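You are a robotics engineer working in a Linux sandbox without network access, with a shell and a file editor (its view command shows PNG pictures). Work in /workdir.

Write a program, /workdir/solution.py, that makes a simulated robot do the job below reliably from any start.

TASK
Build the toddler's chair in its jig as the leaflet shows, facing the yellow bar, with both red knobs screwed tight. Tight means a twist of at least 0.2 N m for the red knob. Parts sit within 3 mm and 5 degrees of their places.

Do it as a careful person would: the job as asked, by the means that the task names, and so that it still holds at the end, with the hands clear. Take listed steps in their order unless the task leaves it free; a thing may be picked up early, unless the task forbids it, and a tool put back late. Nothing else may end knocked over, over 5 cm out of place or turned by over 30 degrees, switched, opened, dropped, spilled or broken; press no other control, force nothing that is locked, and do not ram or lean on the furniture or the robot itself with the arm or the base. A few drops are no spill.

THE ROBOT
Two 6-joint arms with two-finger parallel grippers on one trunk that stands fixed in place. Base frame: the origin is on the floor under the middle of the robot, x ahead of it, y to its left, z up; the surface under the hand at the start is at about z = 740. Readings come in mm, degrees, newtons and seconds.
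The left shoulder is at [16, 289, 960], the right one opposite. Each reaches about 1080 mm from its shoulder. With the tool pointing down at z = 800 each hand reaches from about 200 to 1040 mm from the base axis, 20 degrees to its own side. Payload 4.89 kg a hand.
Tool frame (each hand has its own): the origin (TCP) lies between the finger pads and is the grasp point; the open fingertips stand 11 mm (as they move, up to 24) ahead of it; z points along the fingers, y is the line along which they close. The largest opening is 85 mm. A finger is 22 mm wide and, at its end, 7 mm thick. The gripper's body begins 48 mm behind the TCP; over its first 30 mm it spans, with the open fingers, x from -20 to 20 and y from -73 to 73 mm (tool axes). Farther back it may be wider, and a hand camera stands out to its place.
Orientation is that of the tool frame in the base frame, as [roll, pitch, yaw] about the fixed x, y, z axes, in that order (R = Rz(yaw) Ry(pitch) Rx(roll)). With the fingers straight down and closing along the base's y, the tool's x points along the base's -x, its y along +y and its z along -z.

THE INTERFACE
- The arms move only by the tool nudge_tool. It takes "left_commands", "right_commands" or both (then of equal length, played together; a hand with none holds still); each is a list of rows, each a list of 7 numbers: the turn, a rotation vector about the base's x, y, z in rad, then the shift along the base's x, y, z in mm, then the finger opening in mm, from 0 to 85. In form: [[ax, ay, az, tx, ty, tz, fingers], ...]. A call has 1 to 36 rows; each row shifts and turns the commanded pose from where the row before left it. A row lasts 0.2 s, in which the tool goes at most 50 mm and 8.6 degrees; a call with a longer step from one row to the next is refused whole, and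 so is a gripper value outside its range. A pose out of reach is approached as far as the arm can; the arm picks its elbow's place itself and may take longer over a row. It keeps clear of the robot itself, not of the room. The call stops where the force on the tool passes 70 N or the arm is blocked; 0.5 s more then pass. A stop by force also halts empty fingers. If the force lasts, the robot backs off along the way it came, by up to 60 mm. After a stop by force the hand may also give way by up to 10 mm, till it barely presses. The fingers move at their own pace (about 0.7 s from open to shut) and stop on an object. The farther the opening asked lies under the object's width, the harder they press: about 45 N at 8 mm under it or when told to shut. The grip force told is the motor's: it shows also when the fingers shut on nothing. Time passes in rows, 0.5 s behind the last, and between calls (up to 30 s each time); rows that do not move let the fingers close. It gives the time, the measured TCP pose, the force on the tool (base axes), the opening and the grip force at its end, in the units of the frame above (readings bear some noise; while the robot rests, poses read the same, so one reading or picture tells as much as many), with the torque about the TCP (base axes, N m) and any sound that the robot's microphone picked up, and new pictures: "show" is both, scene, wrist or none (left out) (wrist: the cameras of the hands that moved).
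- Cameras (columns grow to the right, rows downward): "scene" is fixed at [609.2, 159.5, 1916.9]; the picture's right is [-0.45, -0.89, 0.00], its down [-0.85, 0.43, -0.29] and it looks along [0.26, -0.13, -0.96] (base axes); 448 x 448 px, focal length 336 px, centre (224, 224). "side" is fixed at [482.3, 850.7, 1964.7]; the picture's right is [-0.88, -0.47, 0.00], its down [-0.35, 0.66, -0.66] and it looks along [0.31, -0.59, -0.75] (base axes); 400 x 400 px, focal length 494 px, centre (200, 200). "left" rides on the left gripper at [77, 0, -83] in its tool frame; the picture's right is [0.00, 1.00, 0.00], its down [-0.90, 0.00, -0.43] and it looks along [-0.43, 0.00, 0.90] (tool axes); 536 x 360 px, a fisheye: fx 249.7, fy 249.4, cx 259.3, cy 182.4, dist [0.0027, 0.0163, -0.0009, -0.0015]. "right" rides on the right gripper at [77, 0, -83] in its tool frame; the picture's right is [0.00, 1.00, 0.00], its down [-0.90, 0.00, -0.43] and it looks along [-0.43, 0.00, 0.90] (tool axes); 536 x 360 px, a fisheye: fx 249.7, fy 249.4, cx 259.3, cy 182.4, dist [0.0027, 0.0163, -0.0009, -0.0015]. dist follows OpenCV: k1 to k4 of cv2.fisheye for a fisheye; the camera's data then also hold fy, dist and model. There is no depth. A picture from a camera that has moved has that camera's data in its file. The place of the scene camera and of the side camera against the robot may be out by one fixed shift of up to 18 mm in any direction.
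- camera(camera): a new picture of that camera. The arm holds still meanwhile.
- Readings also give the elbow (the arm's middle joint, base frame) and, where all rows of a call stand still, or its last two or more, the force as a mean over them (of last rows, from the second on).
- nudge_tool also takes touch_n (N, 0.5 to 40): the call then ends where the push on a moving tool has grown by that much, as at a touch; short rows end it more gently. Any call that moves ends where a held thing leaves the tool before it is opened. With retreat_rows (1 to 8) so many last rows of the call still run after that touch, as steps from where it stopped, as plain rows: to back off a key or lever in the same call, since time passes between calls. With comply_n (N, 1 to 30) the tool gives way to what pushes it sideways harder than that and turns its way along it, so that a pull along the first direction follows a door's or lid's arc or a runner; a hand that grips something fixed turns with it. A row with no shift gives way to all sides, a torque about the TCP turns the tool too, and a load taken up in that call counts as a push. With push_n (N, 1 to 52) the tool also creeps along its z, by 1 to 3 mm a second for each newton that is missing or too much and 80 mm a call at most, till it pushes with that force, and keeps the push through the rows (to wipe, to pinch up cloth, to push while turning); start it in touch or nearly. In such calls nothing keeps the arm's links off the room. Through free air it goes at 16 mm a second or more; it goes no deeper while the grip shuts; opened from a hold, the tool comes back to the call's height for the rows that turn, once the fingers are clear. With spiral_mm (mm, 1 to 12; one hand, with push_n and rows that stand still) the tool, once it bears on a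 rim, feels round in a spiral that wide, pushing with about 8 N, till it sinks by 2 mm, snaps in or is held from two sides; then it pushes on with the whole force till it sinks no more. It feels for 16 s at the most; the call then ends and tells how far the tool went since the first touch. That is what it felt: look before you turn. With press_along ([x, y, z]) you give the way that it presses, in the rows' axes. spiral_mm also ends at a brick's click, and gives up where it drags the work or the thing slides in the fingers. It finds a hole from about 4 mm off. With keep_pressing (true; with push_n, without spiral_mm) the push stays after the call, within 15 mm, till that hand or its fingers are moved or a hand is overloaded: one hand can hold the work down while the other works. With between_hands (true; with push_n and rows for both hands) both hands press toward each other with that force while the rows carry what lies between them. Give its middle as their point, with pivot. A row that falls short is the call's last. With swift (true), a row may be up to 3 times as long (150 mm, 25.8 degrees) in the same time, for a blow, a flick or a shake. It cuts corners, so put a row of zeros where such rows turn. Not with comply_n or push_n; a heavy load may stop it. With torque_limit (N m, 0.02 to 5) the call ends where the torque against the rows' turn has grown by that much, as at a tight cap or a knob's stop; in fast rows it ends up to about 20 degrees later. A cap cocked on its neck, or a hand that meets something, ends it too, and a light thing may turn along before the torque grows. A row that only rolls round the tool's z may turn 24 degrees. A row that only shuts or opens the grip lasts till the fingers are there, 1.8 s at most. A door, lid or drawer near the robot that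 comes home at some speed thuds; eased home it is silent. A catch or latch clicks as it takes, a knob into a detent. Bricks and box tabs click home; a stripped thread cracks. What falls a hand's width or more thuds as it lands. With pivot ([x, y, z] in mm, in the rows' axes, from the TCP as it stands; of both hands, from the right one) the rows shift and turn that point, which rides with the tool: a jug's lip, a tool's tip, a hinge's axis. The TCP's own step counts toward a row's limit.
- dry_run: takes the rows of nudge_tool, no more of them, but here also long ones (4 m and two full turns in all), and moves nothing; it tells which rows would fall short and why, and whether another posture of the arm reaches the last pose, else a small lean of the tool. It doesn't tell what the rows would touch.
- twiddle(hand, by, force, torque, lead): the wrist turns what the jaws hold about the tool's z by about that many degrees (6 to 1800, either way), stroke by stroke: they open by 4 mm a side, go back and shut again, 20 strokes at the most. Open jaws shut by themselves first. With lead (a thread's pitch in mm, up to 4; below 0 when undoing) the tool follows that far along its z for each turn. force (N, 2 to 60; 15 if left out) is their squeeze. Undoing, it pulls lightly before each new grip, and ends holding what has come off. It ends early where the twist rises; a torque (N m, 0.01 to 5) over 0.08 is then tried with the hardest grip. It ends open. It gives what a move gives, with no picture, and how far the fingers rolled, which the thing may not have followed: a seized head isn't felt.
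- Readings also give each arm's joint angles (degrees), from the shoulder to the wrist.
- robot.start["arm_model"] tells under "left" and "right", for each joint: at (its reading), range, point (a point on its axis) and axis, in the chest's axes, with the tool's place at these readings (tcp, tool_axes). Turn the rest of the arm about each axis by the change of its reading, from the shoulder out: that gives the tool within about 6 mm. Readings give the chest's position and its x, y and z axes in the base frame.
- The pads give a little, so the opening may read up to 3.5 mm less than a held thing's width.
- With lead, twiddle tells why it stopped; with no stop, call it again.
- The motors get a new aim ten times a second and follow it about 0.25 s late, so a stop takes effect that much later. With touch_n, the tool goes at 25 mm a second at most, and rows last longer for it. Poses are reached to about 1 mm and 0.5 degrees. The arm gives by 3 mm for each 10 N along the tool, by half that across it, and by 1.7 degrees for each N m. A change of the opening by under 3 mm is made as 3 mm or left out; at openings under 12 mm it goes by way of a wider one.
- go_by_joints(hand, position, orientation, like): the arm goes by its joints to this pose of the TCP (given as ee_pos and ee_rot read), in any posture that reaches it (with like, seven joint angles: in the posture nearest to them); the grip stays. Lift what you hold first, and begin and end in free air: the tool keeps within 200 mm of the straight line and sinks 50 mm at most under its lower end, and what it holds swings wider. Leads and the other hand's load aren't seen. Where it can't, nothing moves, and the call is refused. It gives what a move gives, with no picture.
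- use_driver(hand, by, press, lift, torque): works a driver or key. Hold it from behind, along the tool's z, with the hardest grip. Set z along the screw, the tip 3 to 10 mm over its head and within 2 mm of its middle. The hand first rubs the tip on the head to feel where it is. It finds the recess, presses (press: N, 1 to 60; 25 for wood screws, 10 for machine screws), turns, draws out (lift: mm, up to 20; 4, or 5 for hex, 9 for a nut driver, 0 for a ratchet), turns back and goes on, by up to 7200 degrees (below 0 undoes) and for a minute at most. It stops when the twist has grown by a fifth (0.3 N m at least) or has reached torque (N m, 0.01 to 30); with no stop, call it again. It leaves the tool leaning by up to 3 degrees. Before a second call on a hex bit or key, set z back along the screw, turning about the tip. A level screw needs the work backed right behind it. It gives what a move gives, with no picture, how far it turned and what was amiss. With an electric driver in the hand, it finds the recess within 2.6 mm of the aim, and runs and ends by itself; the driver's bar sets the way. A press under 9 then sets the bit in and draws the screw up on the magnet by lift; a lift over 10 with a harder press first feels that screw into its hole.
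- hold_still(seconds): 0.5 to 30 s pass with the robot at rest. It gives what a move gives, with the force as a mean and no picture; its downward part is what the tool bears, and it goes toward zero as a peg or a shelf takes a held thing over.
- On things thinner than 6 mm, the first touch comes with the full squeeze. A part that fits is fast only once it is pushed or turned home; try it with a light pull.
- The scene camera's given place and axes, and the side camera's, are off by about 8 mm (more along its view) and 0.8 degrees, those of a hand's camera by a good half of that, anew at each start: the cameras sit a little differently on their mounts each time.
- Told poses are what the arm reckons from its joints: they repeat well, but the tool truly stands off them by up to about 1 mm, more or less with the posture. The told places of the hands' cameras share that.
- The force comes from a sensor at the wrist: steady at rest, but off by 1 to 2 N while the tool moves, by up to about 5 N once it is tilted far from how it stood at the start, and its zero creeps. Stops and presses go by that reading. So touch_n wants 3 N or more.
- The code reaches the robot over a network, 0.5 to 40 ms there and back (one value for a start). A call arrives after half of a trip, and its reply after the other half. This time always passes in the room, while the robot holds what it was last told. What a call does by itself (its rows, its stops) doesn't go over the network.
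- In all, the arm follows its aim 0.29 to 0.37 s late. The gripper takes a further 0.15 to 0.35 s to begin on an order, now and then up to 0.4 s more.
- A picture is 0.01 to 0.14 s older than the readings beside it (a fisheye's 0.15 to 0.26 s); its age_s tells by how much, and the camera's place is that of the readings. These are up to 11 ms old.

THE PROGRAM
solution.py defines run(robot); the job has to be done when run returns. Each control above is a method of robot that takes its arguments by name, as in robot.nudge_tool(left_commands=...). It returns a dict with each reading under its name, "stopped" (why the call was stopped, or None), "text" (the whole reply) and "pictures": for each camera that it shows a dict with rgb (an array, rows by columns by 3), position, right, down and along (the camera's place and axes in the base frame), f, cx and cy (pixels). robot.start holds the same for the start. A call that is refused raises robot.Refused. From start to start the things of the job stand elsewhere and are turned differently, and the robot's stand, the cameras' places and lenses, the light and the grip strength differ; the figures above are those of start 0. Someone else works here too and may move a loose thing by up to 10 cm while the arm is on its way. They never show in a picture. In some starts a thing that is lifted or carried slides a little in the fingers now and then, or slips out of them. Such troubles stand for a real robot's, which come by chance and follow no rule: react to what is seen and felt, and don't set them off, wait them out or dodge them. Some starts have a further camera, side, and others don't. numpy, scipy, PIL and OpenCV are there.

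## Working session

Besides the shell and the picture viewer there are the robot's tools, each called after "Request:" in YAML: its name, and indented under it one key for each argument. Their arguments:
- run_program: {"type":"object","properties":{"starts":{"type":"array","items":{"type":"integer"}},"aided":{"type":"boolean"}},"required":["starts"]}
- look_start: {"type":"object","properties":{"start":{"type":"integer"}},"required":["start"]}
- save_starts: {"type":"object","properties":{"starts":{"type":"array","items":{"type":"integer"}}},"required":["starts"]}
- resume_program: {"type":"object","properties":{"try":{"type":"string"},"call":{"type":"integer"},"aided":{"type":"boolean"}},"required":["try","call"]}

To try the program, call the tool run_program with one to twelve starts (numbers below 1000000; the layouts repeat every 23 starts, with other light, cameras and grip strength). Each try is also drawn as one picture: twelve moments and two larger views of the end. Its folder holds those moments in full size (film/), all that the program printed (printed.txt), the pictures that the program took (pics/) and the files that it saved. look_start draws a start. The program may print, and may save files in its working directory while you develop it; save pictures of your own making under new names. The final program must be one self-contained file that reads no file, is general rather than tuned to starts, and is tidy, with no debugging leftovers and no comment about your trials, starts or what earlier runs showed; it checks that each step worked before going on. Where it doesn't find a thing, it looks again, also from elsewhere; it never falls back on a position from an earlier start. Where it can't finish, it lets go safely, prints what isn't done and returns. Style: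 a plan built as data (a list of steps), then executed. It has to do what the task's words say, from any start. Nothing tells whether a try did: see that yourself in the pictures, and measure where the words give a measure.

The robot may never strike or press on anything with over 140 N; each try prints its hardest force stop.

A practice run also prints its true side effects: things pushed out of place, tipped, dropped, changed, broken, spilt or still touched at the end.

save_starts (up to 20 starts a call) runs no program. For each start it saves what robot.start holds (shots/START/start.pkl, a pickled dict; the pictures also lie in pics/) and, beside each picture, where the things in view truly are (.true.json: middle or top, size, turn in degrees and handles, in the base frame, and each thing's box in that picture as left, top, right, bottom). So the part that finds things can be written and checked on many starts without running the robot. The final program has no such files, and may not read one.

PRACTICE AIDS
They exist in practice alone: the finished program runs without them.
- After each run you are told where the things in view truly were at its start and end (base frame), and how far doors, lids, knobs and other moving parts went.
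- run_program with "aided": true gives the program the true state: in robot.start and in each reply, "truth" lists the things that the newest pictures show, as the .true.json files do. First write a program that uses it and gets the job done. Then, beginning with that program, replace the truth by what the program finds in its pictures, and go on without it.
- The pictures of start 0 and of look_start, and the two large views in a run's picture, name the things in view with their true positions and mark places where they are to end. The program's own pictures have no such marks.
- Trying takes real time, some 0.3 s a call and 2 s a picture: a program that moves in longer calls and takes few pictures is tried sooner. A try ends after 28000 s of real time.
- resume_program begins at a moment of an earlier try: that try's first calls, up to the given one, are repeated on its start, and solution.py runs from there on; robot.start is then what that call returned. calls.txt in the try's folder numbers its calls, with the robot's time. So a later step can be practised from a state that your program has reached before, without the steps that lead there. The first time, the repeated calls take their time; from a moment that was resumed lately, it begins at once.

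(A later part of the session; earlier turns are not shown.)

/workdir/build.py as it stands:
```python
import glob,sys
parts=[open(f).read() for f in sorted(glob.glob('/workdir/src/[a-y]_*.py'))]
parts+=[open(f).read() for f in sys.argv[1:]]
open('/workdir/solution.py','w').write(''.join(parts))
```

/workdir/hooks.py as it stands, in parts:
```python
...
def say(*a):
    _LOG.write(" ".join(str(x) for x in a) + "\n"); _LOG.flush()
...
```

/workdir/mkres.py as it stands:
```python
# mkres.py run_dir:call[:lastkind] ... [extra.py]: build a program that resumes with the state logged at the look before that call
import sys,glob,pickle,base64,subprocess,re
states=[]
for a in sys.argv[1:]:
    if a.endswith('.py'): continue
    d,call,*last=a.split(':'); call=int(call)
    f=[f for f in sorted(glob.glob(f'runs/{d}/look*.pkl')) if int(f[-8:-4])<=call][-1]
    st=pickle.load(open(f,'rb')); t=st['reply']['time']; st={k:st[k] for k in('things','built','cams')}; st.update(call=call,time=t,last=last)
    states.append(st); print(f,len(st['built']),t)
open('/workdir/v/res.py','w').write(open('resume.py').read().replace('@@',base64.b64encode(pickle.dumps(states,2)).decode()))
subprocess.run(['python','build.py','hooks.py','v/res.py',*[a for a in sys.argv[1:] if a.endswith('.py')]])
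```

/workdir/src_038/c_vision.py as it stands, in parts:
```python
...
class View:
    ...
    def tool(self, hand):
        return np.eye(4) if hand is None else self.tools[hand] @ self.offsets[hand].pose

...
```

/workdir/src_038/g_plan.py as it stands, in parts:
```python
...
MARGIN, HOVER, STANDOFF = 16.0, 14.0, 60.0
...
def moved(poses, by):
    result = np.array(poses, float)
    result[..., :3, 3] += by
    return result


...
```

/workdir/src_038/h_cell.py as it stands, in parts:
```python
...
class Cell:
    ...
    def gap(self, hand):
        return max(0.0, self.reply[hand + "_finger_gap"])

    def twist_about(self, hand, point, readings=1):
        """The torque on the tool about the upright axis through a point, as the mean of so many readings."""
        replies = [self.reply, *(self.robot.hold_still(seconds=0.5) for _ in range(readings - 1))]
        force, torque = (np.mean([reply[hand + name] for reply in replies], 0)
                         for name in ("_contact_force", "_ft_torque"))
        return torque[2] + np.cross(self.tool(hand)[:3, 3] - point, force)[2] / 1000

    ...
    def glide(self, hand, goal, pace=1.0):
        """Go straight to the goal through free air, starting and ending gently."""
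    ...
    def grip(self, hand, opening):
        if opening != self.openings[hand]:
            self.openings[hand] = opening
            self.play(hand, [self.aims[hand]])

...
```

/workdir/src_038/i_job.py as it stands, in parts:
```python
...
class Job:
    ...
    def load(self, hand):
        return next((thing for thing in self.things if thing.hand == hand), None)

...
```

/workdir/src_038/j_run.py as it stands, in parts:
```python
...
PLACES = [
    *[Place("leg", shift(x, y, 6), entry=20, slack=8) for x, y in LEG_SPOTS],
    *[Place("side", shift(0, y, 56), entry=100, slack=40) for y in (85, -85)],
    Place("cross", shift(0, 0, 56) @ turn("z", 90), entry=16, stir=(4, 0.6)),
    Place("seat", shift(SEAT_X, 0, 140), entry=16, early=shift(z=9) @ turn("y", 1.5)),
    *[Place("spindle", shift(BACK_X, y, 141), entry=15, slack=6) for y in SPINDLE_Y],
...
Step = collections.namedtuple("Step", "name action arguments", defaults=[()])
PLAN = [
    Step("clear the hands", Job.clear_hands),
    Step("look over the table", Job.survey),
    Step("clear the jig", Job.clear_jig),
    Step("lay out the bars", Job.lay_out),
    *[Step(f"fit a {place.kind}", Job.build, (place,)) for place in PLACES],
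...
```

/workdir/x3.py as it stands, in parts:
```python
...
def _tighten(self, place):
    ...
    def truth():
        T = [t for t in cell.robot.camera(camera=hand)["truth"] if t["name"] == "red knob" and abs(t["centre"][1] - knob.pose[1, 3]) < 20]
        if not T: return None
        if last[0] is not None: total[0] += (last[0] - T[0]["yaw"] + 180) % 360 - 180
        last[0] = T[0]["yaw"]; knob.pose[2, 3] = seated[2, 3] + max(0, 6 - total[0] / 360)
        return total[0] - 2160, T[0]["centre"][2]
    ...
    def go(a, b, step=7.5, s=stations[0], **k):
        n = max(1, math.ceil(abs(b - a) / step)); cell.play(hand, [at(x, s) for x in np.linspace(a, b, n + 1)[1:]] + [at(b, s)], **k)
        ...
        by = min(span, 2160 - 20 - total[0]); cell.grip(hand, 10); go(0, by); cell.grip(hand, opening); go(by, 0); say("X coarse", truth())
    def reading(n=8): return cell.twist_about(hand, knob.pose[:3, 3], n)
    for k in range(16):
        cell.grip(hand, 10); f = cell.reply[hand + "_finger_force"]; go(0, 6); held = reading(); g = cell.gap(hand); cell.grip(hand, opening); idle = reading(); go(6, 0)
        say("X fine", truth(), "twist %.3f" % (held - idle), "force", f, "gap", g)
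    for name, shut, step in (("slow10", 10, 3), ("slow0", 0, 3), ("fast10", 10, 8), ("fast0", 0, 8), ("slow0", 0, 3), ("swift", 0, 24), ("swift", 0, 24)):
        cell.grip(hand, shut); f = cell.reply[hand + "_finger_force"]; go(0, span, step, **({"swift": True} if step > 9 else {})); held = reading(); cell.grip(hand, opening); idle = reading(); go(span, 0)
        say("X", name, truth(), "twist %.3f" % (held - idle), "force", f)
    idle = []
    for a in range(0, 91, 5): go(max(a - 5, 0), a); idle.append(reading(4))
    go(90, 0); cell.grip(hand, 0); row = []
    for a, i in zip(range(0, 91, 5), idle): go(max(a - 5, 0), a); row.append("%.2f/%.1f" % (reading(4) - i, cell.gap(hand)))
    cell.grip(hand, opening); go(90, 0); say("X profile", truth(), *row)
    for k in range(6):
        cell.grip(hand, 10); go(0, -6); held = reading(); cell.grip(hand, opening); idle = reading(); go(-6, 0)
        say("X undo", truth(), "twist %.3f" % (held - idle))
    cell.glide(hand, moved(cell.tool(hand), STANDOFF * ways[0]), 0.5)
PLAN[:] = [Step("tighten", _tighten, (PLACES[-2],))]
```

```bash
cd /workdir && ./py t/kn2.py 'runs/037_*' 'runs/031_*'; cat resume.py; grep -n "STEP tighten" -B6 -A14 runs/037_start222/log.txt | cut -c1-220 | head -40; grep -n "tighten\|camera" runs/037_start222/calls.txt | tail -12
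```

```text
  20 max 0.27 last 0.27 n  5 037_start220 r
  26 max 0.23 last 0.23 n 10 037_start216 r
  26 max 0.35 last 0.35 n  4 031_start68 l
  28 max 0.26 last 0.26 n  9 037_start220 l
  29 max 0.24 last 0.24 n 13 031_start66 r
  29 max 0.25 last 0.25 n  9 031_start66 l
  29 max 0.25 last 0.25 n  7 031_start61 l
  30 max 0.30 last 0.30 n  5 037_start221 l
  31 max 0.28 last 0.28 n  9 037_start214 l
  31 max 0.28 last 0.28 n  5 031_start68 l
  32 max 0.24 last 0.24 n 12 031_start67 l
  32 max 0.24 last 0.24 n 15 037_start214 r
  32 max 0.26 last 0.26 n  7 037_start219 r
  32 max 0.27 last 0.27 n  7 037_start217 l
  32 max 0.28 last 0.28 n  8 031_start67 r
  32 max 0.29 last 0.29 n  5 037_start205 r
  32 max 0.29 last 0.29 n  4 037_start218 l
  32 max 0.29 last 0.29 n  5 037_start205 l
  32 max 0.30 last 0.30 n  5 037_start213 l
  33 max 0.25 last 0.25 n 11 037_start216 l
  33 max 0.25 last 0.25 n 10 037_start219 l
  33 max 0.27 last 0.27 n  9 031_start65 l
  33 max 0.28 last 0.28 n  5 037_start218 r
  34 max 0.27 last 0.27 n  6 037_start221 r
  34 max 0.27 last 0.26 n  9 037_start213 l
  35 max 0.27 last 0.27 n  7 031_start55 l
  35 max 0.28 last 0.28 n  5 031_start61 r
  35 max 0.28 last 0.28 n  5 037_start215 l
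  35 max 0.33 last 0.33 n  5 037_start215 r
  36 max 0.25 last 0.23 n 14 031_start65 l
  36 max 0.28 last 0.28 n  5 037_start212 r
  36 max 0.32 last 0.32 n  5 037_start222 l
  37 max 0.26 last 0.26 n  6 031_start55 r
  37 max 0.29 last 0.29 n  5 037_start212 l
  39 max 0.30 last 0.30 n  7 037_start222 r
  40 max 0.27 last 0.27 n  7 037_start217 r


# ---- resume from a logged state ----
_STATES = pickle.loads(__import__("base64").b64decode("@@"))
def _restore(self, r, robot):
    st = min(_STATES, key=lambda st: abs(st["time"] - robot.start["time"]))
    self.things = [Thing(k, p, None if sol is None else Shape([Solid(a, b, c, False, False) for a, b, c in sol]), h) for k, p, h, sol in st["things"]]
    self.built = {PLACES[i]: self.things[j] for i, j in st["built"].items()}
    for h, (p, c) in st["cams"].items(): self.cell.cameras[h].pose = p; self.cell.cameras[h].table_colour = c
    self.surveys = 1; _N[0] = st["call"]
    if st["last"]: PLAN[:] = PLAN[:1 + max(k for k, s in enumerate(PLAN) if s.name == "fit a " + st["last"][0])]
_wrap(Job, "__init__", _restore)
642-  gauge knob 0.68 vs home [-0.1 -0.1  0.4] rpy[ 0.2 -0.   0.4] hold [14.8 -0.9 22. ] rpy[ 161.   -50.5 -156. ]
643-  insert True
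644-    #494 1129s r 1  [ 891.7  -97.8 1109.6] rpy[ 179.4   53.1 -165.1] dev [-0.2 -0.6  0.4] [ 0.21 -0.02  0.36] F [-2.2, -0.4, -0.9] T [0.07, -0.31, 0.0] g 39.2  
645-    #495 1131s r 7  [ 845.7 -110.3 1145.9] rpy[ 179.4   53.1 -165.2] dev [ 0.  -0.2  0.6] [ 0.21 -0.02  0.26] F [-2.0, -0.4, -0.9] T [0.09, -0.27, 0.01] g 39.2  
646-    look0497 ('left', 'right')
647-  is_at True 0.86/122 [-0.2  0.1  0.7] rpy[-0.1  0.2 -0. ]
648:STEP tighten a knob call 497 real 1115 cpu 141 cams ['[ 7.1  1.  -4. ] rpy[-0.1  0.2 -0.2]', '[-5.5  2.5  2.2] rpy[ 0.4 -0.2  0. ]']
649-    #498 1136s r 18  [ 559.5 -480.1 1120. ] rpy[179.7  10.2 179.8] dev [-0.5 -0.1  0. ] [ 0.3  -0.2  -0.15] F [-0.5, -0.2, -0.6] T [0.03, -0.07, -0.01] g 39.2  
650-    #499 1137s r 1  [ 559.6 -480.1 1120. ] rpy[179.7  10.2 179.8] dev [0.1 0.  0. ] [0. 0. 0.] F [-0.8, -0.3, -0.4] T [0.05, -0.1, -0.01] g 84.8  
651-    #500 1138s l 1  [ 876.5   36.  1167.8] rpy[-180.   -59.6  -80.1] dev [ 0.   0.  -0.1] [-0.   0.  -0.1] F [2.6, 2.0, -3.6] T [-0.54, 0.12, -0.32] g 39.6  
652-    #501 1143s l 19  [ 680.    35.9 1149.9] rpy[-125.7   -2.1 -170.4] dev [ 0.  -0.1 -0.1] [-0.08  0.16 -0.17] F [2.7, 2.4, -4.1] T [-0.62, 0.16, -0.32] g 39.6  
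653-    #502 1147s l 19  [ 885.1  149.9 1147.6] rpy[180.   53.4 105. ] dev [-0.1 -0.3  0.1] [-0.39 -0.1   0.01] F [1.8, 1.4, -4.0] T [-0.53, 0.04, -0.22] g 39.6  
654-    look0503 ('left',)
655-    #504 1148s l 3  [ 888.9  134.3 1135.2] rpy[179.9  52.8 104.9] dev [ 0.1 -0.  -0.3] [ 0.21 -0.01 -0.01] F [2.5, 1.5, -4.1] T [-0.53, 0.1, -0.3] g 39.6  
656-    #505 1151s l 10 {'touch_n': 7} [ 896.9  103.3 1111.1] rpy[180.   52.8 105. ] dev [-0.2 -0.1 -0.3] [0.19 0.05 0.01] F [1.9, 1.8, -3.9] T [-0.53, 0.06, -0.24] g 39.6  
657-    #506 1152s l 3  [ 896.9  103.4 1111.4] rpy[179.9  52.9 105. ] dev [-0.2 -0.  -0. ] [ 0.11 -0.03  0.09] F [2.2, 1.4, -4.0] T [-0.52, 0.08, -0.25] g 39.6  
658-    #507 1153s l 3  [ 895.1  102.7 1111.7] rpy[180.   52.8 120. ] dev [0.1 0.1 0.3] [0.17 0.1  0.01] F [3.1, 1.2, -3.2] T [-0.37, 0.09, -0.35] g 39.6  
659-    #508 1155s l 3  [ 893.2  101.3 1111.5] rpy[180.   52.9 135.2] dev [-0.1  0.1  0.1] [0.07 0.07 0.21] F [2.3, 1.1, -2.8] T [-0.25, -0.01, -0.27] g 39.6  
660-    #509 1156s l 3  [ 891.8  100.  1111.5] rpy[-179.8   52.9  150. ] dev [-0.1  0.5  0.1] [-0.05  0.15 -0.15] F [2.3, 0.4, -2.0] T [-0.08, -0.01, -0.18] g 39.6  
661-    #510 1157s l 3  [ 890.9   97.5 1111.6] rpy[179.8  52.8 164.9] dev [-0.1  0.1  0.2] [0.17 0.16 0.07] F [1.6, -0.4, -1.2] T [0.06, 0.0, -0.01] g 39.6  
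662-    #511 1158s l 3  [ 891.    95.5 1111.1] rpy[-179.7   52.7 -179.8] dev [ 0.2  0.3 -0.3] [-0.18  0.3  -0.03] F [1.6, -0.4, 0.1] T [0.09, 0.12, 0.04] g 39.6  
--
782-    #655 1420s l 3  [ 890.9   92.3 1105.5] rpy[ 179.8   52.8 -164.7] dev [-0.1 -0.7  0.1] [0.06 0.22 0.47] F [1.5, -1.9, 0.8] T [0.18, 0.26, 0.39] g 26.4  
783-    #656 1421s l 3  [ 890.7   94.7 1105.4] rpy[-179.8   53.2 -179.2] dev [-0.1 -0.5 -0. ] [-0.12 -0.2   0.65] F [2.3, -0.8, 0.1] T [0.0, 0.09, 0.4] g 26.8  
784-  TWIST 0.315
785-    #661 1426s l 1  [ 890.7   94.8 1105.5] rpy[-179.8   52.6 -179.9] dev [-0.1 -0.4  0.1] [-0.12  0.4  -0.05] F [1.7, -0.1, 0.4] T [0.08, 0.18, -0.01] g 38.8  
786-  TWIST -0.006
787-    #666 1432s l 6  [ 842.6   94.7 1141.4] rpy[-179.8   52.6 -179.9] dev [-0.2 -0.1 -0.2] [0. 0. 0.] F [2.4, -0.3, 0.1] T [0.1, 0.21, 0.0] g 38.8  
788:STEP tighten a knob call 666 real 1542 cpu 141 cams ['[ 7.1  1.  -4. ] rpy[-0.1  0.2 -0.2]', '[-5.5  2.5  2.2] rpy[ 0.4 -0.2  0. ]']
789-    #667 1437s l 18  [ 559.9  479.6 1119.9] rpy[179.9  10.6 179.9] dev [-0.1 -0.4 -0.1] [ 0.1  -0.6  -0.08] F [1.4, -0.4, -0.4] T [0.08, 0.19, -0.01] g 38.8  
790-    #668 1438s l 1  [ 560.   479.5 1119.8] rpy[180.   10.3 179.9] dev [ 0.1 -0.1 -0.1] [-0.1   0.3  -0.02] F [1.2, -0.9, -0.4] T [0.14, 0.16, -0.02] g 85.2  
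791-    #669 1440s r 1  [ 559.6 -480.3 1119.9] rpy[179.7  10.2 179.8] dev [ 0.1 -0.2 -0.1] [0. 0. 0.] F [-1.1, -0.7, 0.0] T [0.11, -0.14, 0.01] g 38.8  
792-    #670 1444s r 19  [ 851.   -68.3 1147.5] rpy[-179.4   53.1  150.4] dev [ 0.1 -0.2 -0. ] [-0.36  0.09 -0.07] F [-2.4, -2.6, 0.1] T [0.24, -0.2, 0.43] g 38.8  
793-    look0671 ('right',)
794-    #672 1445s r 3  [ 866.4  -76.2 1135.5] rpy[179.8  52.8 149.9] dev [-0.1 -0.4  0. ] [0.2  0.11 0.07] F [-1.5, -2.6, 1.3] T [0.3, 0.01, 0.38] g 38.8  
795-    #673 1448s r 10 {'touch_n': 7} [ 894.2  -92.1 1111.9] rpy[179.8  52.8 149.9] dev [ 0.1 -0.4  0.5] [0.2  0.11 0.07] F [-1.6, -1.6, 0.0] T [0.14, -0.12, 0.28] g 38.8  
796-    #674 1449s r 3  [ 894.2  -92.  1111.9] rpy[179.9  52.8 149.9] dev [ 0.1 -0.3  0.5] [ 0.15  0.14 -0.01] F [-1.6, -2.1, 0.1] T [0.19, -0.11, 0.32] g 38.8  
797-    #675 1450s r 3  [ 894.   -93.7 1111.7] rpy[-179.9   52.9  165. ] dev [0.7 0.1 0.3] [-0.03  0.11 -0.07] F [-2.1, -2.0, 0.0] T [0.19, -0.17, 0.31] g 38.8  
798-    #676 1451s r 3  [ 893.6  -96.5 1111.5] rpy[-179.6   52.9 -179.8] dev [ 0.6 -0.5  0.1] [-0.24  0.1  -0.11] F [-1.7, -1.0, 0.2] T [0.12, -0.12, 0.15] g 38.8  
799-    #677 1453s r 3  [ 893.8  -98.5 1111.6] rpy[-179.9   53.3 -164.8] dev [ 0.5 -0.3  0.2] [ 0.02 -0.31  0.13] F [-2.1, -0.9, -0.4] T [0.13, -0.21, 0.06] g 38.8  
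503:503 1147.1 s camera
671:671 1444.0 s camera
864:864 1773.0 s camera
866:866 1776.7 s camera
868:868 1779.7 s camera
870:870 1781.9 s camera
872:872 1785.0 s camera
875:875 1791.8 s camera
877:877 1795.4 s camera
879:879 1798.7 s camera
881:881 1801.3 s camera
883:883 1804.3 s camera
```

```bash
cd /workdir && python - <<'E'
s=open('x3.py').read()
head=s[:s.index('    def reading(n=8)')]
tail='''    def reading(n=8): return cell.twist_about(hand, knob.pose[:3, 3], n)
    for rnd in range(2):
        idle = []
        for a in range(0, 73, 4): go(max(a - 4, 0), a); idle.append(reading(3))
        go(72, 0); cell.grip(hand, 10); say("X force", cell.reply[hand + "_finger_force"], truth())
        for a, i in zip(range(0, 73, 4), idle):
            go(max(a - 4, 0), a); first = reading(1) - i; mean = reading(3) - i
            say("X step", a, truth(), "first %.3f mean %.3f gap %.1f" % (first, mean, cell.gap(hand)), cell.reply["text"][-120:].replace("\\n", " | ") if a == 72 else "")
            if mean > 0.42: break
        for k in range(3):
            cell.reply = cell.robot.hold_still(seconds=10); say("X creep", truth(), "%.3f" % (reading(3) - i))
        cell.grip(hand, opening); go(a, 0); say("X opened", truth())
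    idle = []
    for a in range(40, -1, -4): go(min(a + 4, 40) if a < 40 else 0, a); idle.append(reading(3))
    go(0, 40); cell.grip(hand, 10)
    for a, i in zip(range(40, -1, -4), idle):
        go(min(a + 4, 40), a); say("X undo", a, truth(), "%.3f" % (reading(3) - i))
    cell.grip(hand, opening)
    cell.glide(hand, moved(cell.tool(hand), STANDOFF * ways[0]), 0.5)
PLAN[:] = [Step("tighten", _tighten, (PLACES[-2],))]
'''
open('x4.py','w').write(head+tail)
E
python mkres.py 037_start222:497 x4.py; sed -n 495,499p runs/037_start222/calls.txt; ls runs/037_start222/pics | tail -40 | head -12
```

```text
runs/037_start222/look0497.pkl 15 1130.9
495 1130.9 s nudge_tool
496 1130.9 s camera
497 1130.9 s camera
498 1135.5 s nudge_tool
499 1136.9 s nudge_tool
527_right.json
527_right.png
529_right.json
529_right.png
538_left.json
538_left.png
539_right.json
539_right.png
543_left.json
543_left.png
544_right.json
544_right.png
```

Request:
resume_program:
  try: "037_start222"
  call: 497
  aided: true

```text
start 222: the program ran to its end; ended at 1756 s after 498 calls; force stops 0; side effects: none; picture: runs/040_start222/film.png
truly, at the start (base frame, mm): turned chair leg middle [844.0, -168.0, 823.0], turned -90.0 degrees; turned chair leg middle [844.0, -234.0, 823.0], turned -90.0 degrees; turned chair leg middle [844.0, -300.0, 823.0], turned -90.0 degrees; turned chair leg middle [844.0, -366.0, 823.0], turned -90.0 degrees; bored side stretcher middle [690.0, -416.0, 748.0], turned -76.0 degrees; bored side stretcher middle [629.0, -192.0, 748.0], turned -93.0 degrees; notched cross stretcher middle [958.0, 321.0, 748.0], turned -43.0 degrees; bored chair seat middle [790.0, 290.0, 770.0], turned -90.0 degrees; square back post middle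 [916.0, -168.0, 852.0], turned -90.0 degrees; square back post middle [916.0, -234.0, 852.0], turned -90.0 degrees; round back spindle middle [916.0, -305.0, 837.0], turned -90.0 degrees; round back spindle middle [916.0, -367.0, 837.0], turned -90.0 degrees; round back spindle middle [916.0, -429.0, 837.0], turned -90.0 degrees; thick top rail middle [1058.0, -73.0, 757.0], turned -109.0 degrees; red knob middle [853.0, -413.0, 774.0], turned -113.0 degrees; red knob middle [797.0, -420.0, 774.0], turned -90.0 degrees
truly, at the end (base frame, mm): turned chair leg middle [870.0, 85.0, 821.0], turned -97.0 degrees; turned chair leg middle [730.0, -85.0, 821.0], turned -91.0 degrees; turned chair leg middle [730.0, 85.0, 821.0], turned -90.0 degrees; turned chair leg middle [870.0, -85.0, 821.0], turned -80.0 degrees; bored side stretcher middle [800.0, -85.0, 804.0], turned 0.0 degrees; bored side stretcher middle [800.0, 85.0, 804.0], turned -180.0 degrees; notched cross stretcher middle [800.0, 0.0, 804.0], turned -90.0 degrees; bored chair seat middle [810.0, 0.0, 888.0], turned -90.0 degrees; square back post middle [901.0, -96.0, 986.0], turned -90.0 degrees; square back post middle [901.0, 96.0, 986.0], turned -92.0 degrees; round back spindle middle [901.0, -48.0, 971.0], turned -75.0 degrees; round back spindle middle [901.0, 0.0, 971.0], turned -74.0 degrees; round back spindle middle [901.0, 48.0, 971.0], turned -90.0 degrees; thick top rail middle [901.0, 0.0, 1063.0], turned -90.0 degrees; red knob middle [901.0, 96.0, 1092.0], turned -136.0 degrees; red knob middle [901.0, -96.0, 1098.0], turned -83.0 degrees
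The chair is built.
```

```bash
cd /workdir && grep "^X" runs/040_start222/log.txt | tail -72; cp solution_038.txt solution.py
```

```text
X coarse (-1218.0, 1096.0)
X coarse (-1113.0, 1096.0)
X coarse (-1008.0, 1095.0)
X coarse (-904.0, 1095.0)
X coarse (-798.0, 1095.0)
X coarse (-693.0, 1094.0)
X coarse (-589.0, 1094.0)
X coarse (-484.0, 1094.0)
X coarse (-379.0, 1093.0)
X coarse (-274.0, 1093.0)
X coarse (-168.0, 1093.0)
X coarse (-63.0, 1093.0)
X coarse (-24.0, 1092.0)
X force 44.6 (-24.0, 1092.0)
X step 0 (-24.0, 1092.0) first -0.015 mean -0.019 gap 26.8 
X step 4 (-20.0, 1092.0) first -0.040 mean -0.067 gap 26.8 
X step 8 (-16.0, 1092.0) first 0.052 mean 0.024 gap 26.8 
X step 12 (-13.0, 1092.0) first 0.091 mean 0.078 gap 26.8 
X step 16 (-9.0, 1092.0) first 0.027 mean -0.002 gap 26.8 
X step 20 (-5.0, 1092.0) first 0.046 mean 0.034 gap 26.8 
X step 24 (-2.0, 1092.0) first 0.151 mean 0.176 gap 26.8 
X step 28 (0.0, 1092.0) first 0.194 mean 0.167 gap 26.8 
X step 32 (1.0, 1093.0) first 0.074 mean 0.061 gap 26.4 
X step 36 (5.0, 1093.0) first 0.198 mean 0.178 gap 26.4 
X step 40 (9.0, 1092.0) first 0.157 mean 0.120 gap 26.4 
X step 44 (12.0, 1093.0) first 0.270 mean 0.242 gap 26.4 
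X step 48 (16.0, 1093.0) first 0.142 mean 0.119 gap 26.4 
X step 52 (19.0, 1093.0) first 0.246 mean 0.189 gap 26.4 
X step 56 (22.0, 1093.0) first 0.321 mean 0.277 gap 26.4 
X step 60 (26.0, 1093.0) first 0.284 mean 0.251 gap 26.4 
X step 64 (29.0, 1093.0) first 0.274 mean 0.245 gap 26.4 
X step 68 (32.0, 1093.0) first 0.305 mean 0.246 gap 26.0 
X step 72 (35.0, 1093.0) first 0.361 mean 0.305 gap 26.0 z of: [150.0, -200.0] | chest position: [0.0, -0.0, 959.9] | chest axes: [[1.0, 0.0, 0.0], [0.0, 1.0, 0.0], [0.0, 0.0, 1.0]]
X creep (35.0, 1093.0) 0.178
X creep (35.0, 1093.0) 0.121
X creep (35.0, 1093.0) 0.079
X opened (35.0, 1092.0)
X force 44.5 (35.0, 1092.0)
X step 0 (35.0, 1092.0) first -0.026 mean -0.015 gap 26.8 
X step 4 (36.0, 1092.0) first 0.162 mean 0.155 gap 26.8 
X step 8 (35.0, 1092.0) first 0.062 mean 0.044 gap 26.4 
X step 12 (35.0, 1093.0) first 0.064 mean 0.068 gap 26.0 
X step 16 (35.0, 1093.0) first 0.006 mean -0.010 gap 26.0 
X step 20 (36.0, 1093.0) first 0.202 mean 0.193 gap 26.0 
X step 24 (38.0, 1093.0) first 0.421 mean 0.369 gap 26.4 
X step 28 (39.0, 1093.0) first 0.435 mean 0.379 gap 26.4 
X step 32 (40.0, 1093.0) first 0.429 mean 0.360 gap 26.8 
X step 36 (40.0, 1093.0) first 0.320 mean 0.261 gap 26.8 
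X step 40 (41.0, 1093.0) first 0.328 mean 0.306 gap 26.4 
X step 44 (41.0, 1093.0) first 0.408 mean 0.363 gap 26.4 
X step 48 (41.0, 1093.0) first 0.195 mean 0.185 gap 26.8 
X step 52 (41.0, 1093.0) first 0.153 mean 0.137 gap 26.8 
X step 56 (40.0, 1093.0) first 0.173 mean 0.159 gap 26.4 
X step 60 (40.0, 1093.0) first 0.141 mean 0.163 gap 26.4 
X step 64 (40.0, 1093.0) first 0.107 mean 0.110 gap 26.8 
X step 68 (40.0, 1093.0) first 0.041 mean 0.027 gap 26.4 
X step 72 (40.0, 1093.0) first 0.091 mean 0.106 gap 26.4 150.0, -200.0] | chest position: [0.0, -0.0, 959.9] | chest axes: [[1.0, 0.0, 0.0], [0.0, 1.0, 0.0001], [0.0, -0.0001, 1.0]]
X creep (40.0, 1093.0) 0.064
X creep (40.0, 1093.0) 0.030
X creep (40.0, 1093.0) -0.002
X opened (40.0, 1092.0)
X undo 40 (40.0, 1093.0) -0.007
X undo 36 (39.0, 1092.0) -0.037
X undo 32 (39.0, 1092.0) -0.053
X undo 28 (39.0, 1092.0) -0.067
X undo 24 (38.0, 1092.0) -0.116
X undo 20 (37.0, 1093.0) -0.284
X undo 16 (35.0, 1093.0) -0.327
X undo 12 (33.0, 1093.0) -0.297
X undo 8 (29.0, 1093.0) -0.371
X undo 4 (25.0, 1093.0) -0.216
X undo 0 (20.0, 1093.0) -0.219
```

```bash
cd /workdir && cat > t/py.py <<'E'
import glob,pickle,sys
for d in sorted(glob.glob('runs/037_*')):
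    L=open(d+'/log.txt').read().split('\n')
    first=[int(l.split()[5]) for l in L if l.startswith('STEP tighten')]
    if not first: continue
    B,A={},{}
    for f in sorted(glob.glob(d+'/look*.pkl')):
        n=int(f[-8:-4])
        if n<first[0]-40: continue
        for t in pickle.load(open(f,'rb'))['reply'].get('truth',[]):
            if t['name']=='square back post': (B if n<=first[0] else A)[round(t['centre'][1]/20)]=t['yaw']
    print(d[5:],[(B[k],A.get(k)) for k in sorted(B)])
E
./py t/py.py; sed -n 1,60p src/j_run.py
```

```text
037_start205 [(-90.0, -92.0), (-91.0, -92.0)]
037_start212 [(-89.0, -92.0), (-90.0, -92.0)]
037_start213 [(-91.0, -92.0), (-90.0, -92.0)]
037_start214 [(-91.0, -92.0), (-90.0, -92.0)]
037_start215 [(-90.0, -92.0), (-90.0, -92.0)]
037_start216 [(-90.0, -92.0), (-90.0, -92.0)]
037_start217 [(-90.0, -92.0), (-90.0, -92.0)]
037_start218 [(-90.0, -92.0), (-90.0, -92.0)]
037_start219 [(90.0, 88.0), (-90.0, -92.0)]
037_start220 [(-90.0, -92.0), (-89.0, -92.0)]
037_start221 [(-90.0, -92.0), (-89.0, -92.0)]
037_start222 [(-89.0, -92.0), (-91.0, -92.0)]


# ---------------------------------------------------------------------------
# The plan
# ---------------------------------------------------------------------------

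PLACES = [
    *[Place("leg", shift(x, y, 6), entry=20, slack=8) for x, y in LEG_SPOTS],
    *[Place("side", shift(0, y, 56), entry=100, slack=40) for y in (85, -85)],
    Place("cross", shift(0, 0, 56) @ turn("z", 90), entry=16, stir=(4, 0.6)),
    Place("seat", shift(SEAT_X, 0, 140), entry=16, early=shift(z=9) @ turn("y", 1.5)),
    *[Place("spindle", shift(BACK_X, y, 141), entry=15, slack=6) for y in SPINDLE_Y],
    *[Place("post", shift(BACK_X, y, 141), entry=15, slack=6) for y in POST_Y],
    Place("rail", shift(BACK_X, 0, 306) @ turn("z", 90), entry=46, slack=20),
    *[Place("knob", shift(BACK_X, y, 340 + THREAD_LENGTH), entry=6) for y in POST_Y],
]

Step = collections.namedtuple("Step", "name action arguments", defaults=[()])
PLAN = [
    Step("clear the hands", Job.clear_hands),
    Step("look over the table", Job.survey),
    Step("clear the jig", Job.clear_jig),
    Step("lay out the bars", Job.lay_out),
    *[Step(f"fit a {place.kind}", Job.build, (place,)) for place in PLACES],
    *[Step("tighten a knob", Job.tighten, (place,)) for place in PLACES if place.kind == "knob"],
    Step("check the chair", Job.check),
]
ATTEMPTS = 6


def run(robot):
    """Work through the plan; after a mishap go through it anew, passing over what is done."""
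    job, mishaps = Job(robot), collections.Counter()
    while max(mishaps.values(), default=0) < ATTEMPTS:
        try:
            for step in PLAN:
                step.action(job, *step.arguments)
            print("The chair is built.")
            return
        except Exception as mishap:
            print(f"{step.name}: {mishap}")
            mishaps[step] += 1
            job.blame()
    for on_the_spot in (False, True):
            job.clear_hands(on_the_spot)
    print("Not done:", ", ".join(job.undone()) or "checking the chair")
```

```bash
cd /workdir && sed -n 1,330p src/i_job.py
```

```text
# ---------------------------------------------------------------------------
# The job: what is known of the table, and the actions that the plan is made of
# ---------------------------------------------------------------------------

# Poses of the left tool as (position, azimuth, tilt); those of the right tool mirror them.
PARK = ((560, 480, 1120), 0, 10)
OVERLOOKS = (((700, 400, 1120), 0, 5), ((900, 380, 1070), -65, 25), ((870, 150, 1080), -40, 10),
             ((700, 40, 1060), -15, 25), ((780, 20, 1070), 35, 20))
# Tool poses whose camera looks past the fingers at the origin: by direction, then by distance.
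LOOKOUTS = np.array([[tool_pose((0, 0, 0), azimuth, tilt, roll) @ shift(0.3 * away - 77, 0, 83 - 0.95 * away)
                      for away in (190, 250, 320)]
                     for azimuth in range(0, 360, 20)
                     for tilt, roll in ((5, 0), (25, 0), (45, 0), (60, 0), (60, 180), (85, 180), (75, 90), (75, -90))])

TOOL_SPREADS = spreads(0.8, 0.8, 0.8, 0.12, 0.12, 0.12)
# Flat pads let a part slide and turn only between them; the heavy seat also sags, and a knob sits square.
HOLD_SPREADS = {**dict.fromkeys(PEGS + BARS, spreads(3, 1, 3, pitch=3)),
                "seat": spreads(3, 1, 3, 0.7, 3, 0.7), "knob": spreads(3, 1, 3)}
SLIDES = grid(spreads(15, 0, 15, pitch=18), spreads(2.5, 1, 2.5, 1, 2, 1))
NUDGES = grid(spreads(14, 14, yaw=8), spreads(2, 2, 1, 1, 1, 2))
SPIRAL = np.array([(r * math.cos(0.55 * k), r * math.sin(0.55 * k), 0)
                   for k, r in enumerate([*np.linspace(0, 1, 33), 0.7, 0.3, 0])])
CHAIR_ROOM = Shape([box(200, 230, (28, 500))])
CONFIRMED = 0.5
THREAD_LEAD, THREAD_LENGTH, TIGHT = 1.0, 6.0, 0.2


def mirrored(hand, position, azimuth, tilt):
    side = 1 if hand == "left" else -1
    return tool_pose(np.multiply(position, (1, side, 1)), side * azimuth, tilt)


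class Place:
    """Where a part belongs in the jig's frame.

    It meets the others at entry above that, and is stirred that far along its x and y if it sticks. It is let go
    at the pose early in its own frame, or up to slack higher if it goes no further while it is held.
    """

    def __init__(self, kind, home, entry, early=shift(), slack=3.0, stir=(2, 2)):
        self.kind, self.home, self.entry, self.early, self.slack, self.stir = kind, home, entry, early, slack, stir
        self.rise = entry - early[2, 3] + HOVER


class Job:
    def __init__(self, robot):
        self.cell, self.built, self.tight, self.surveys, self.transfer = Cell(robot), {}, set(), 0, None
        self.things = [Thing("unseen", np.eye(4), Shape([box((540, 1300), 1800, (700, 1000))]))]

    # What is known

    def home(self, place):
        return first(self.things, "jig").pose @ place.home

    def goal(self, place):
        return self.home(place) @ place.early

    def loose(self, *kinds):
        return [thing for thing in without(self.things, *self.built.values()) if thing.kind in kinds and not thing.hand]

    def strays(self):
        """The loose parts that lie on the jig or on the chair."""
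        over_jig = Solids([(Thing("room", np.eye(4), CHAIR_ROOM), first(self.things, "jig").pose)])
        return [part for part in self.loose(*KIT) if over_jig.clearances(part.shape.body, part.pose[None], 1)[0] < 0]

    def next_place(self, kind):
        return next(place for place in PLACES if place.kind == kind and place not in self.built)

    def undone(self):
        return ([f"fitting a {place.kind}" for place in without(PLACES, *self.built)]
                + ["tightening a knob" for place in without(PLACES, *self.tight) if place.kind == "knob"])

    def is_exposed(self, place):
        """Whether the built part at a place could come off: it is not screwed on, and no later part lies over it."""
        part, later = self.built[place], PLACES[PLACES.index(place) + 1:]
        above = Solids([(thing, thing.pose) for spot, thing in self.built.items() if spot in later])
        lifted = np.array([moved(part.pose, height * UP) for height in (5, 40, 80)])
        return (part.pose - self.home(place))[2, 3] > -0.5 and above.clearances(part.shape.body, lifted, 1).min() > 0

    def load(self, hand):
        return next((thing for thing in self.things if thing.hand == hand), None)

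    def room(self, hand, *also):
        """The room of a hand, with the other arm where it is and at further poses of its tool."""
        return Room(hand, self.things, [self.cell.tool(other(hand)), *also], self.cell.gap(other(hand)))

    def later(self, place):
        """The things as they will stand when it is the turn of a place."""
        earlier = [p for p in PLACES[:PLACES.index(place)] if p not in self.built]
        used = self.loose(*{p.kind for p in earlier} - {place.kind})
        return without(self.things, *used) + [Thing(p.kind, self.home(p)) for p in earlier]

    # Moving about

    def travel(self, hand, goal, opening=None):
        """Go to the goal by a free route, and arrive with that opening."""
        load = self.load(hand)
        if opening is not None:
            self.cell.grip(hand, min(opening, self.cell.openings[hand]))
        path = self.room(hand).route(self.cell.tool(hand), goal, self.cell.gap(hand), load)
        if path is None:
            raise Mishap("there is no free way")
        for pose in path[1:]:
            gap = self.cell.gap(hand)
            self.cell.glide(hand, pose, 0.6 if load else 1.0)
            if load and self.cell.gap(hand) < gap - 6:
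                raise Mishap(f"the {load.kind} slipped out")
        if opening is not None:
            self.cell.grip(hand, opening)

    def advance(self, hand, goal, way):
        """Feel along the way to the goal with open fingers."""
        if self.cell.feel(hand, goal, 7, step=4) > 2:
            self.cell.glide(hand, moved(self.cell.tool(hand), 40 * way))
            raise Mishap("the fingers met something on their way")

    def lookouts(self, point, room):
        """Free poses of the tool from which its camera looks at a point, the nearest in each direction."""
        poses = moved(LOOKOUTS, point)
        clear = (room.clearances(poses.reshape(-1, 4, 4), 85, spare=10) >= MARGIN).reshape(poses.shape[:2])
        return poses[clear.any(1), clear.argmax(1)[clear.any(1)]]

    def park(self, hand):
        if gap_between(self.cell.tool(hand), mirrored(hand, *PARK))[0] > 10:
            self.travel(hand, mirrored(hand, *PARK), 85)

    # Finding things

    def overview(self):
        """Views of the table from above, from somewhat other places each time."""
        views, rng = [], np.random.default_rng(self.surveys)
        for hand in HANDS:
            self.park(other(hand))
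            for overlook in OVERLOOKS:
                aside = min(self.surveys, 1) * rng.uniform((-50, -50, -20), (20, 50, 30))
                pose = moved(mirrored(hand, *overlook), aside)
                poses = np.array([moved(pose, (-back, 0, back / 2)) for back in (0, 60, 120, 180)])
                for pose in poses[self.room(hand).clearances(poses, 85) >= MARGIN][:1]:
                    self.travel(hand, pose, 85)
                    views += self.cell.look(hand)
            self.park(hand)
        self.surveys += 1
        return views

    def find_fixtures(self, views):
        """Find the table and the large things on it, and with them how the cameras sit."""
        for hand, camera in self.cell.cameras.items():
            camera.table_colour = table_colour([view for view in views if view.hand == hand])
        things = [table_top(views)]
        mounts = {camera: spreads(4, 4, 4, 0.5, 0.5, 0.5) for camera in self.cell.cameras.values()}
        for kind, floor in (("seat", TABLE_Z + 22), ("jig", TABLE_Z), ("leaflet", TABLE_Z - 1.5), ("rack", TABLE_Z)):
            evidence = Evidence(views, things, materials_of(kind))
            poses = placings(kind, resting(kind, np.eye(4), floor), evidence, 6)
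            thing, _ = find(kind, poses, ON_LEVEL, views, things, evidence, {} if kind == "leaflet" else mounts)
            if thing:
                things.append(thing)
            elif kind != "leaflet":
                raise Mishap(f"the {kind} was not found")
        things += [Thing(kind, first(things, "rack").pose @ socket) for kind, socket in RACK_SOCKETS]
        marks = [thing for thing in things if thing.kind not in ("table", "leaflet")]
        free = {**mounts, **{thing: spreads(5, 5, yaw=3) for thing in marks},
                **{view.offsets[view.hand]: 0.6 * TOOL_SPREADS for view in views}}
        fit(views, marks, free, things, (6, 4, 2.5))
        self.things = [table_top(views), *things[1:], Thing("stand", moved(first(things, "seat").pose, -22 * UP))]

    def confirm(self, views, thing, spread, least):
        """Fit a thing to the views; False where they show less than that share of its edges."""
        free = {thing: spread, **({views[0].offsets[views[0].hand]: TOOL_SPREADS} if len(views) == 1 else {})}
        share, count = support(fit(views, [thing], free, self.things), thing)
        return share > least or count < 15

    def search(self, kind, views, known):
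        """Look for a part that lies as it came; in doubt or after a mishap also at known poses and any other way."""
        evidence = Evidence(views, self.things, materials_of(kind))
        usual = resting(kind, np.eye(4), TABLE_Z + (22 if kind in ("seat", "knob") else 0))
        part, merit = find(kind, placings(kind, usual, evidence, 4), ON_LEVEL, views, self.things, evidence)
        if merit < 0.62 or self.surveys > 1:
            tops = [seat.pose[2, 3] + 16 for seat in self.things if seat.kind == "seat"]
            levels = [(floor, evidence) for floor in (TABLE_Z, TABLE_Z + 24, *tops)]
            levels += [(floor, Shading(views, self.things, materials_of(kind), 2)) for floor in tops]
            poses = [pose for tip in TIPS[kind] for floor, signs in levels
                     for pose in placings(kind, resting(kind, tip, floor), signs, 2)]
            poses = known + poses + tumbled(kind, evidence)
            another, its_merit = find(kind, poses, ANYHOW, views, self.things, evidence)
            if its_merit > merit + 0.03:
                part, merit = another, its_merit
                part.pose[2, 3] += max(0, TABLE_Z - apply(part.pose, part.shape.skin)[:, 2].min())
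        return part if merit > 0.45 else None

    def close_views(self, part):
        """Up to three views of a part from close by, from directions that differ as much as they can."""
        middle, core, views = pivot_of(part)[:3, 3], apply(part.pose, part.shape.core[:40]), []
        lookouts = {hand: self.lookouts(middle, self.room(hand)) for hand in HANDS}
        hand, poses = max(lookouts.items(), key=lambda pair: len(pair[1]))
        eyes = (poses @ self.cell.last_views[hand].mount)[:, :3, 3]
        screen = Solids([(thing, thing.pose) for thing in without(self.things, part)])
        seen = [np.mean(screen.cast(eye, unit(core - eye))[0] > np.linalg.norm(core - eye, axis=1)) for eye in eyes]
        worth, ways, apart = seen / np.linalg.norm(eyes - middle, axis=1), unit(eyes - middle), np.ones(len(eyes))
        while len(views) < 3 and (worth * apart).any():
            k = (worth * apart).argmax()
            worth[k] = 0
            if self.room(hand).route(self.cell.tool(hand), poses[k], 85, persist=False):
                self.travel(hand, poses[k], 85)
                views += self.cell.look(hand)
                apart = np.minimum(apart, np.linalg.norm(ways - ways[k], axis=1))
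        self.park(hand)
        return views

    def inspect(self, part):
        """Tell from close by which way round a part lies; forget it if it is not there."""
        views, others = self.close_views(part), without(self.things, part)
        if views:
            evidence = Evidence(views, others, materials_of(part.kind), 2)
            found, merit = find(part.kind, lookalikes(part), ANYHOW, views, others, evidence)
            if part.kind == "knob":
                rested = find("knob", knob_rests(part, others), spreads(10, 10, 1.5, yaw=15), views, others, evidence)
                found, merit = rested if rested[1] > merit - 0.08 else (found, merit)
            if merit < 0.35:
                return self.things.remove(part)
            part.pose = found.pose
        if part.kind in ("spindle", "seat") and part.pose[:3, 2] @ (-0.3, 0, 1) < 0:
            part.pose = part.pose @ about(part.shape.body.middle, turn("x", 180))
        if SYMMETRY[part.kind] > 4:
            part.pose = part.pose @ turn("z", -math.degrees(math.atan2(part.pose[2, 0], part.pose[2, 1])))

    def missing(self):
        return [kind for kind, count in KIT.items() for _ in range(count - sum(t.kind == kind for t in self.things))]

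    def is_gone(self, views, part):
        """Whether neither the edges nor the colour of a built part show where it was."""
        return (not self.confirm(views, part, spreads(), 0.3)
                and Evidence(views, without(self.things, part), materials_of(part.kind)).gain(part)[0] < 0)

    def count_in(self, part):
        """Count a loose part as built if it sits at a free place of its kind."""
        for place in without(PLACES, *self.built):
            if part.kind == place.kind and self.is_at(part.pose, self.home(place), part.kind):
                part.pose, self.built[place] = self.home(place), part

    def survey(self):
        """Bring what is known up to date with new views, and with further ones if a part is missing."""
        for _ in range(2):
            views = self.overview()
            if not self.loose("jig"):
                self.find_fixtures(views)
            for leaflet in self.loose("leaflet"):
                self.confirm(views, leaflet, spreads(20, 20, yaw=5), 0)
            doubted = [part for part in self.loose(*KIT) if not self.confirm(views, part, spreads(3, 3, yaw=2), 0.72)]
            doubted += [self.built.pop(place) for place, part in list(self.built.items())
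                        if self.is_exposed(place) and self.is_gone(views, part)]
            self.things = without(self.things, *doubted)
            trusted = list(self.things)
            for kind in self.missing():
                known = [part.pose for part in doubted if part.kind == kind] + [self.home(self.next_place(kind))]
                self.things += filter(None, [self.search(kind, views, known)])
            for part in self.loose(*KIT):
                self.count_in(part)
            for part in without(self.loose(*KIT), *trusted):
                if lean(part.pose) > 0.1 or part.kind not in PEGS and self.surveys > 1:
                    self.inspect(part)
                    self.count_in(part)
            if not self.missing():
                return

    def check(self):
        self.survey()
        if self.undone():
            raise Mishap("the chair has come apart")

    def sight(self, hand, part, tolerance):
        """Fix where a part lies from close by; it has to be within tolerance of where it was thought to be."""
        before, views = part.pose, self.cell.look(hand)
        if support(edges_of(views, [part], self.things), part)[1] >= 15:
            share = relocate(views, part, self.things, spreads(2, 2, yaw=2), NUDGES)
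            if share < 0.35 or misplacement(part.kind, part.pose, before)[0] > tolerance:
                raise Mishap(f"the {part.kind} is not where it was")

    # Taking and leaving

    def approach(self, transfer):
        """Go up to a part that lies, looking at it twice on the way; returns the pose at which the fingers grip."""
        hand, part, way, self.transfer = transfer.hand, transfer.part, transfer.way, transfer
        self.park(other(hand))
        stops = np.array([moved(part.pose @ transfer.entry, (STANDOFF + extra) * way) for extra in range(0, 81, 20)])
        clear = np.logical_and.accumulate(self.room(hand).clearances(stops[1:], transfer.grasps.opening, spare=5) > 8)
        self.travel(hand, stops[clear.sum()], transfer.grasps.opening)
        self.sight(hand, part, 8)
        self.advance(hand, moved(part.pose @ transfer.entry, STANDOFF * way), way)
        self.sight(hand, part, 8)
        return part.pose @ transfer.entry

    def meet(self, transfer):
        """Have the other hand hold the part out, and go up to it; returns the pose at which the fingers grip."""
        hand, part = transfer.hand, transfer.part
        self.take(transfer.source)
        self.travel(part.hand, transfer.pose @ inverse(part.pose))
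        self.travel(hand, moved(transfer.pose @ transfer.entry, STANDOFF * transfer.way), transfer.grasps.opening)
        pose, view = self.gauge(part, []), self.cell.last_views[hand]
        return view.tools[hand] @ inverse(view.tool(hand)) @ pose @ transfer.entry

    def take(self, transfer):
        cell, hand, part, grasps = self.cell, transfer.hand, transfer.part, transfer.grasps
        entry = self.meet(transfer) if transfer.source else self.approach(transfer)
        cell.glide(hand, moved(entry, 40 * transfer.way))
        self.advance(hand, entry, transfer.way)
        if grasps.style == "scoop":
            cell.glide(hand, entry @ inverse(transfer.entry) @ transfer.shut, 0.2)
        if grasps.style == "rough":
            cell.play(hand, [moved(cell.aims[hand], -3.5 * UP)] * 2)
        cell.grip(hand, 0)
        if not grasps.width - 4 < cell.gap(hand) < grasps.width + (10 if grasps.style in ("rough", "skewed") else 2.5):
            cell.grip(hand, grasps.opening)
            cell.glide(hand, moved(entry, STANDOFF * transfer.way))
            raise Mishap(f"the fingers missed the {part.kind}")
        part.hand, part.pose, self.transfer = hand, inverse(transfer.hold), transfer
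        if transfer.source:
            cell.grip(other(hand), transfer.source.grasps.opening)
            cell.glide(other(hand), cell.aims[other(hand)] @ shift(z=-STANDOFF), 0.5)
            return self.park(other(hand))
        if grasps.style == "scoop":
            rim, tips = standing_up(transfer.hold)
            part.pose = inverse(rim)
            cell.follow(hand, entry @ inverse(transfer.entry) @ tips @ rim)
            self.regrip(part, transfer.hold)
        lifts = np.array([moved(cell.aims[hand], height * UP) for height in (3, 10, 20, 35, 50)])
        worth = self.room(hand).clearances(lifts, grasps.width, part) + np.arange(len(lifts)) / 9
        cell.glide(hand, lifts[worth.argmax()], 0.4)
```

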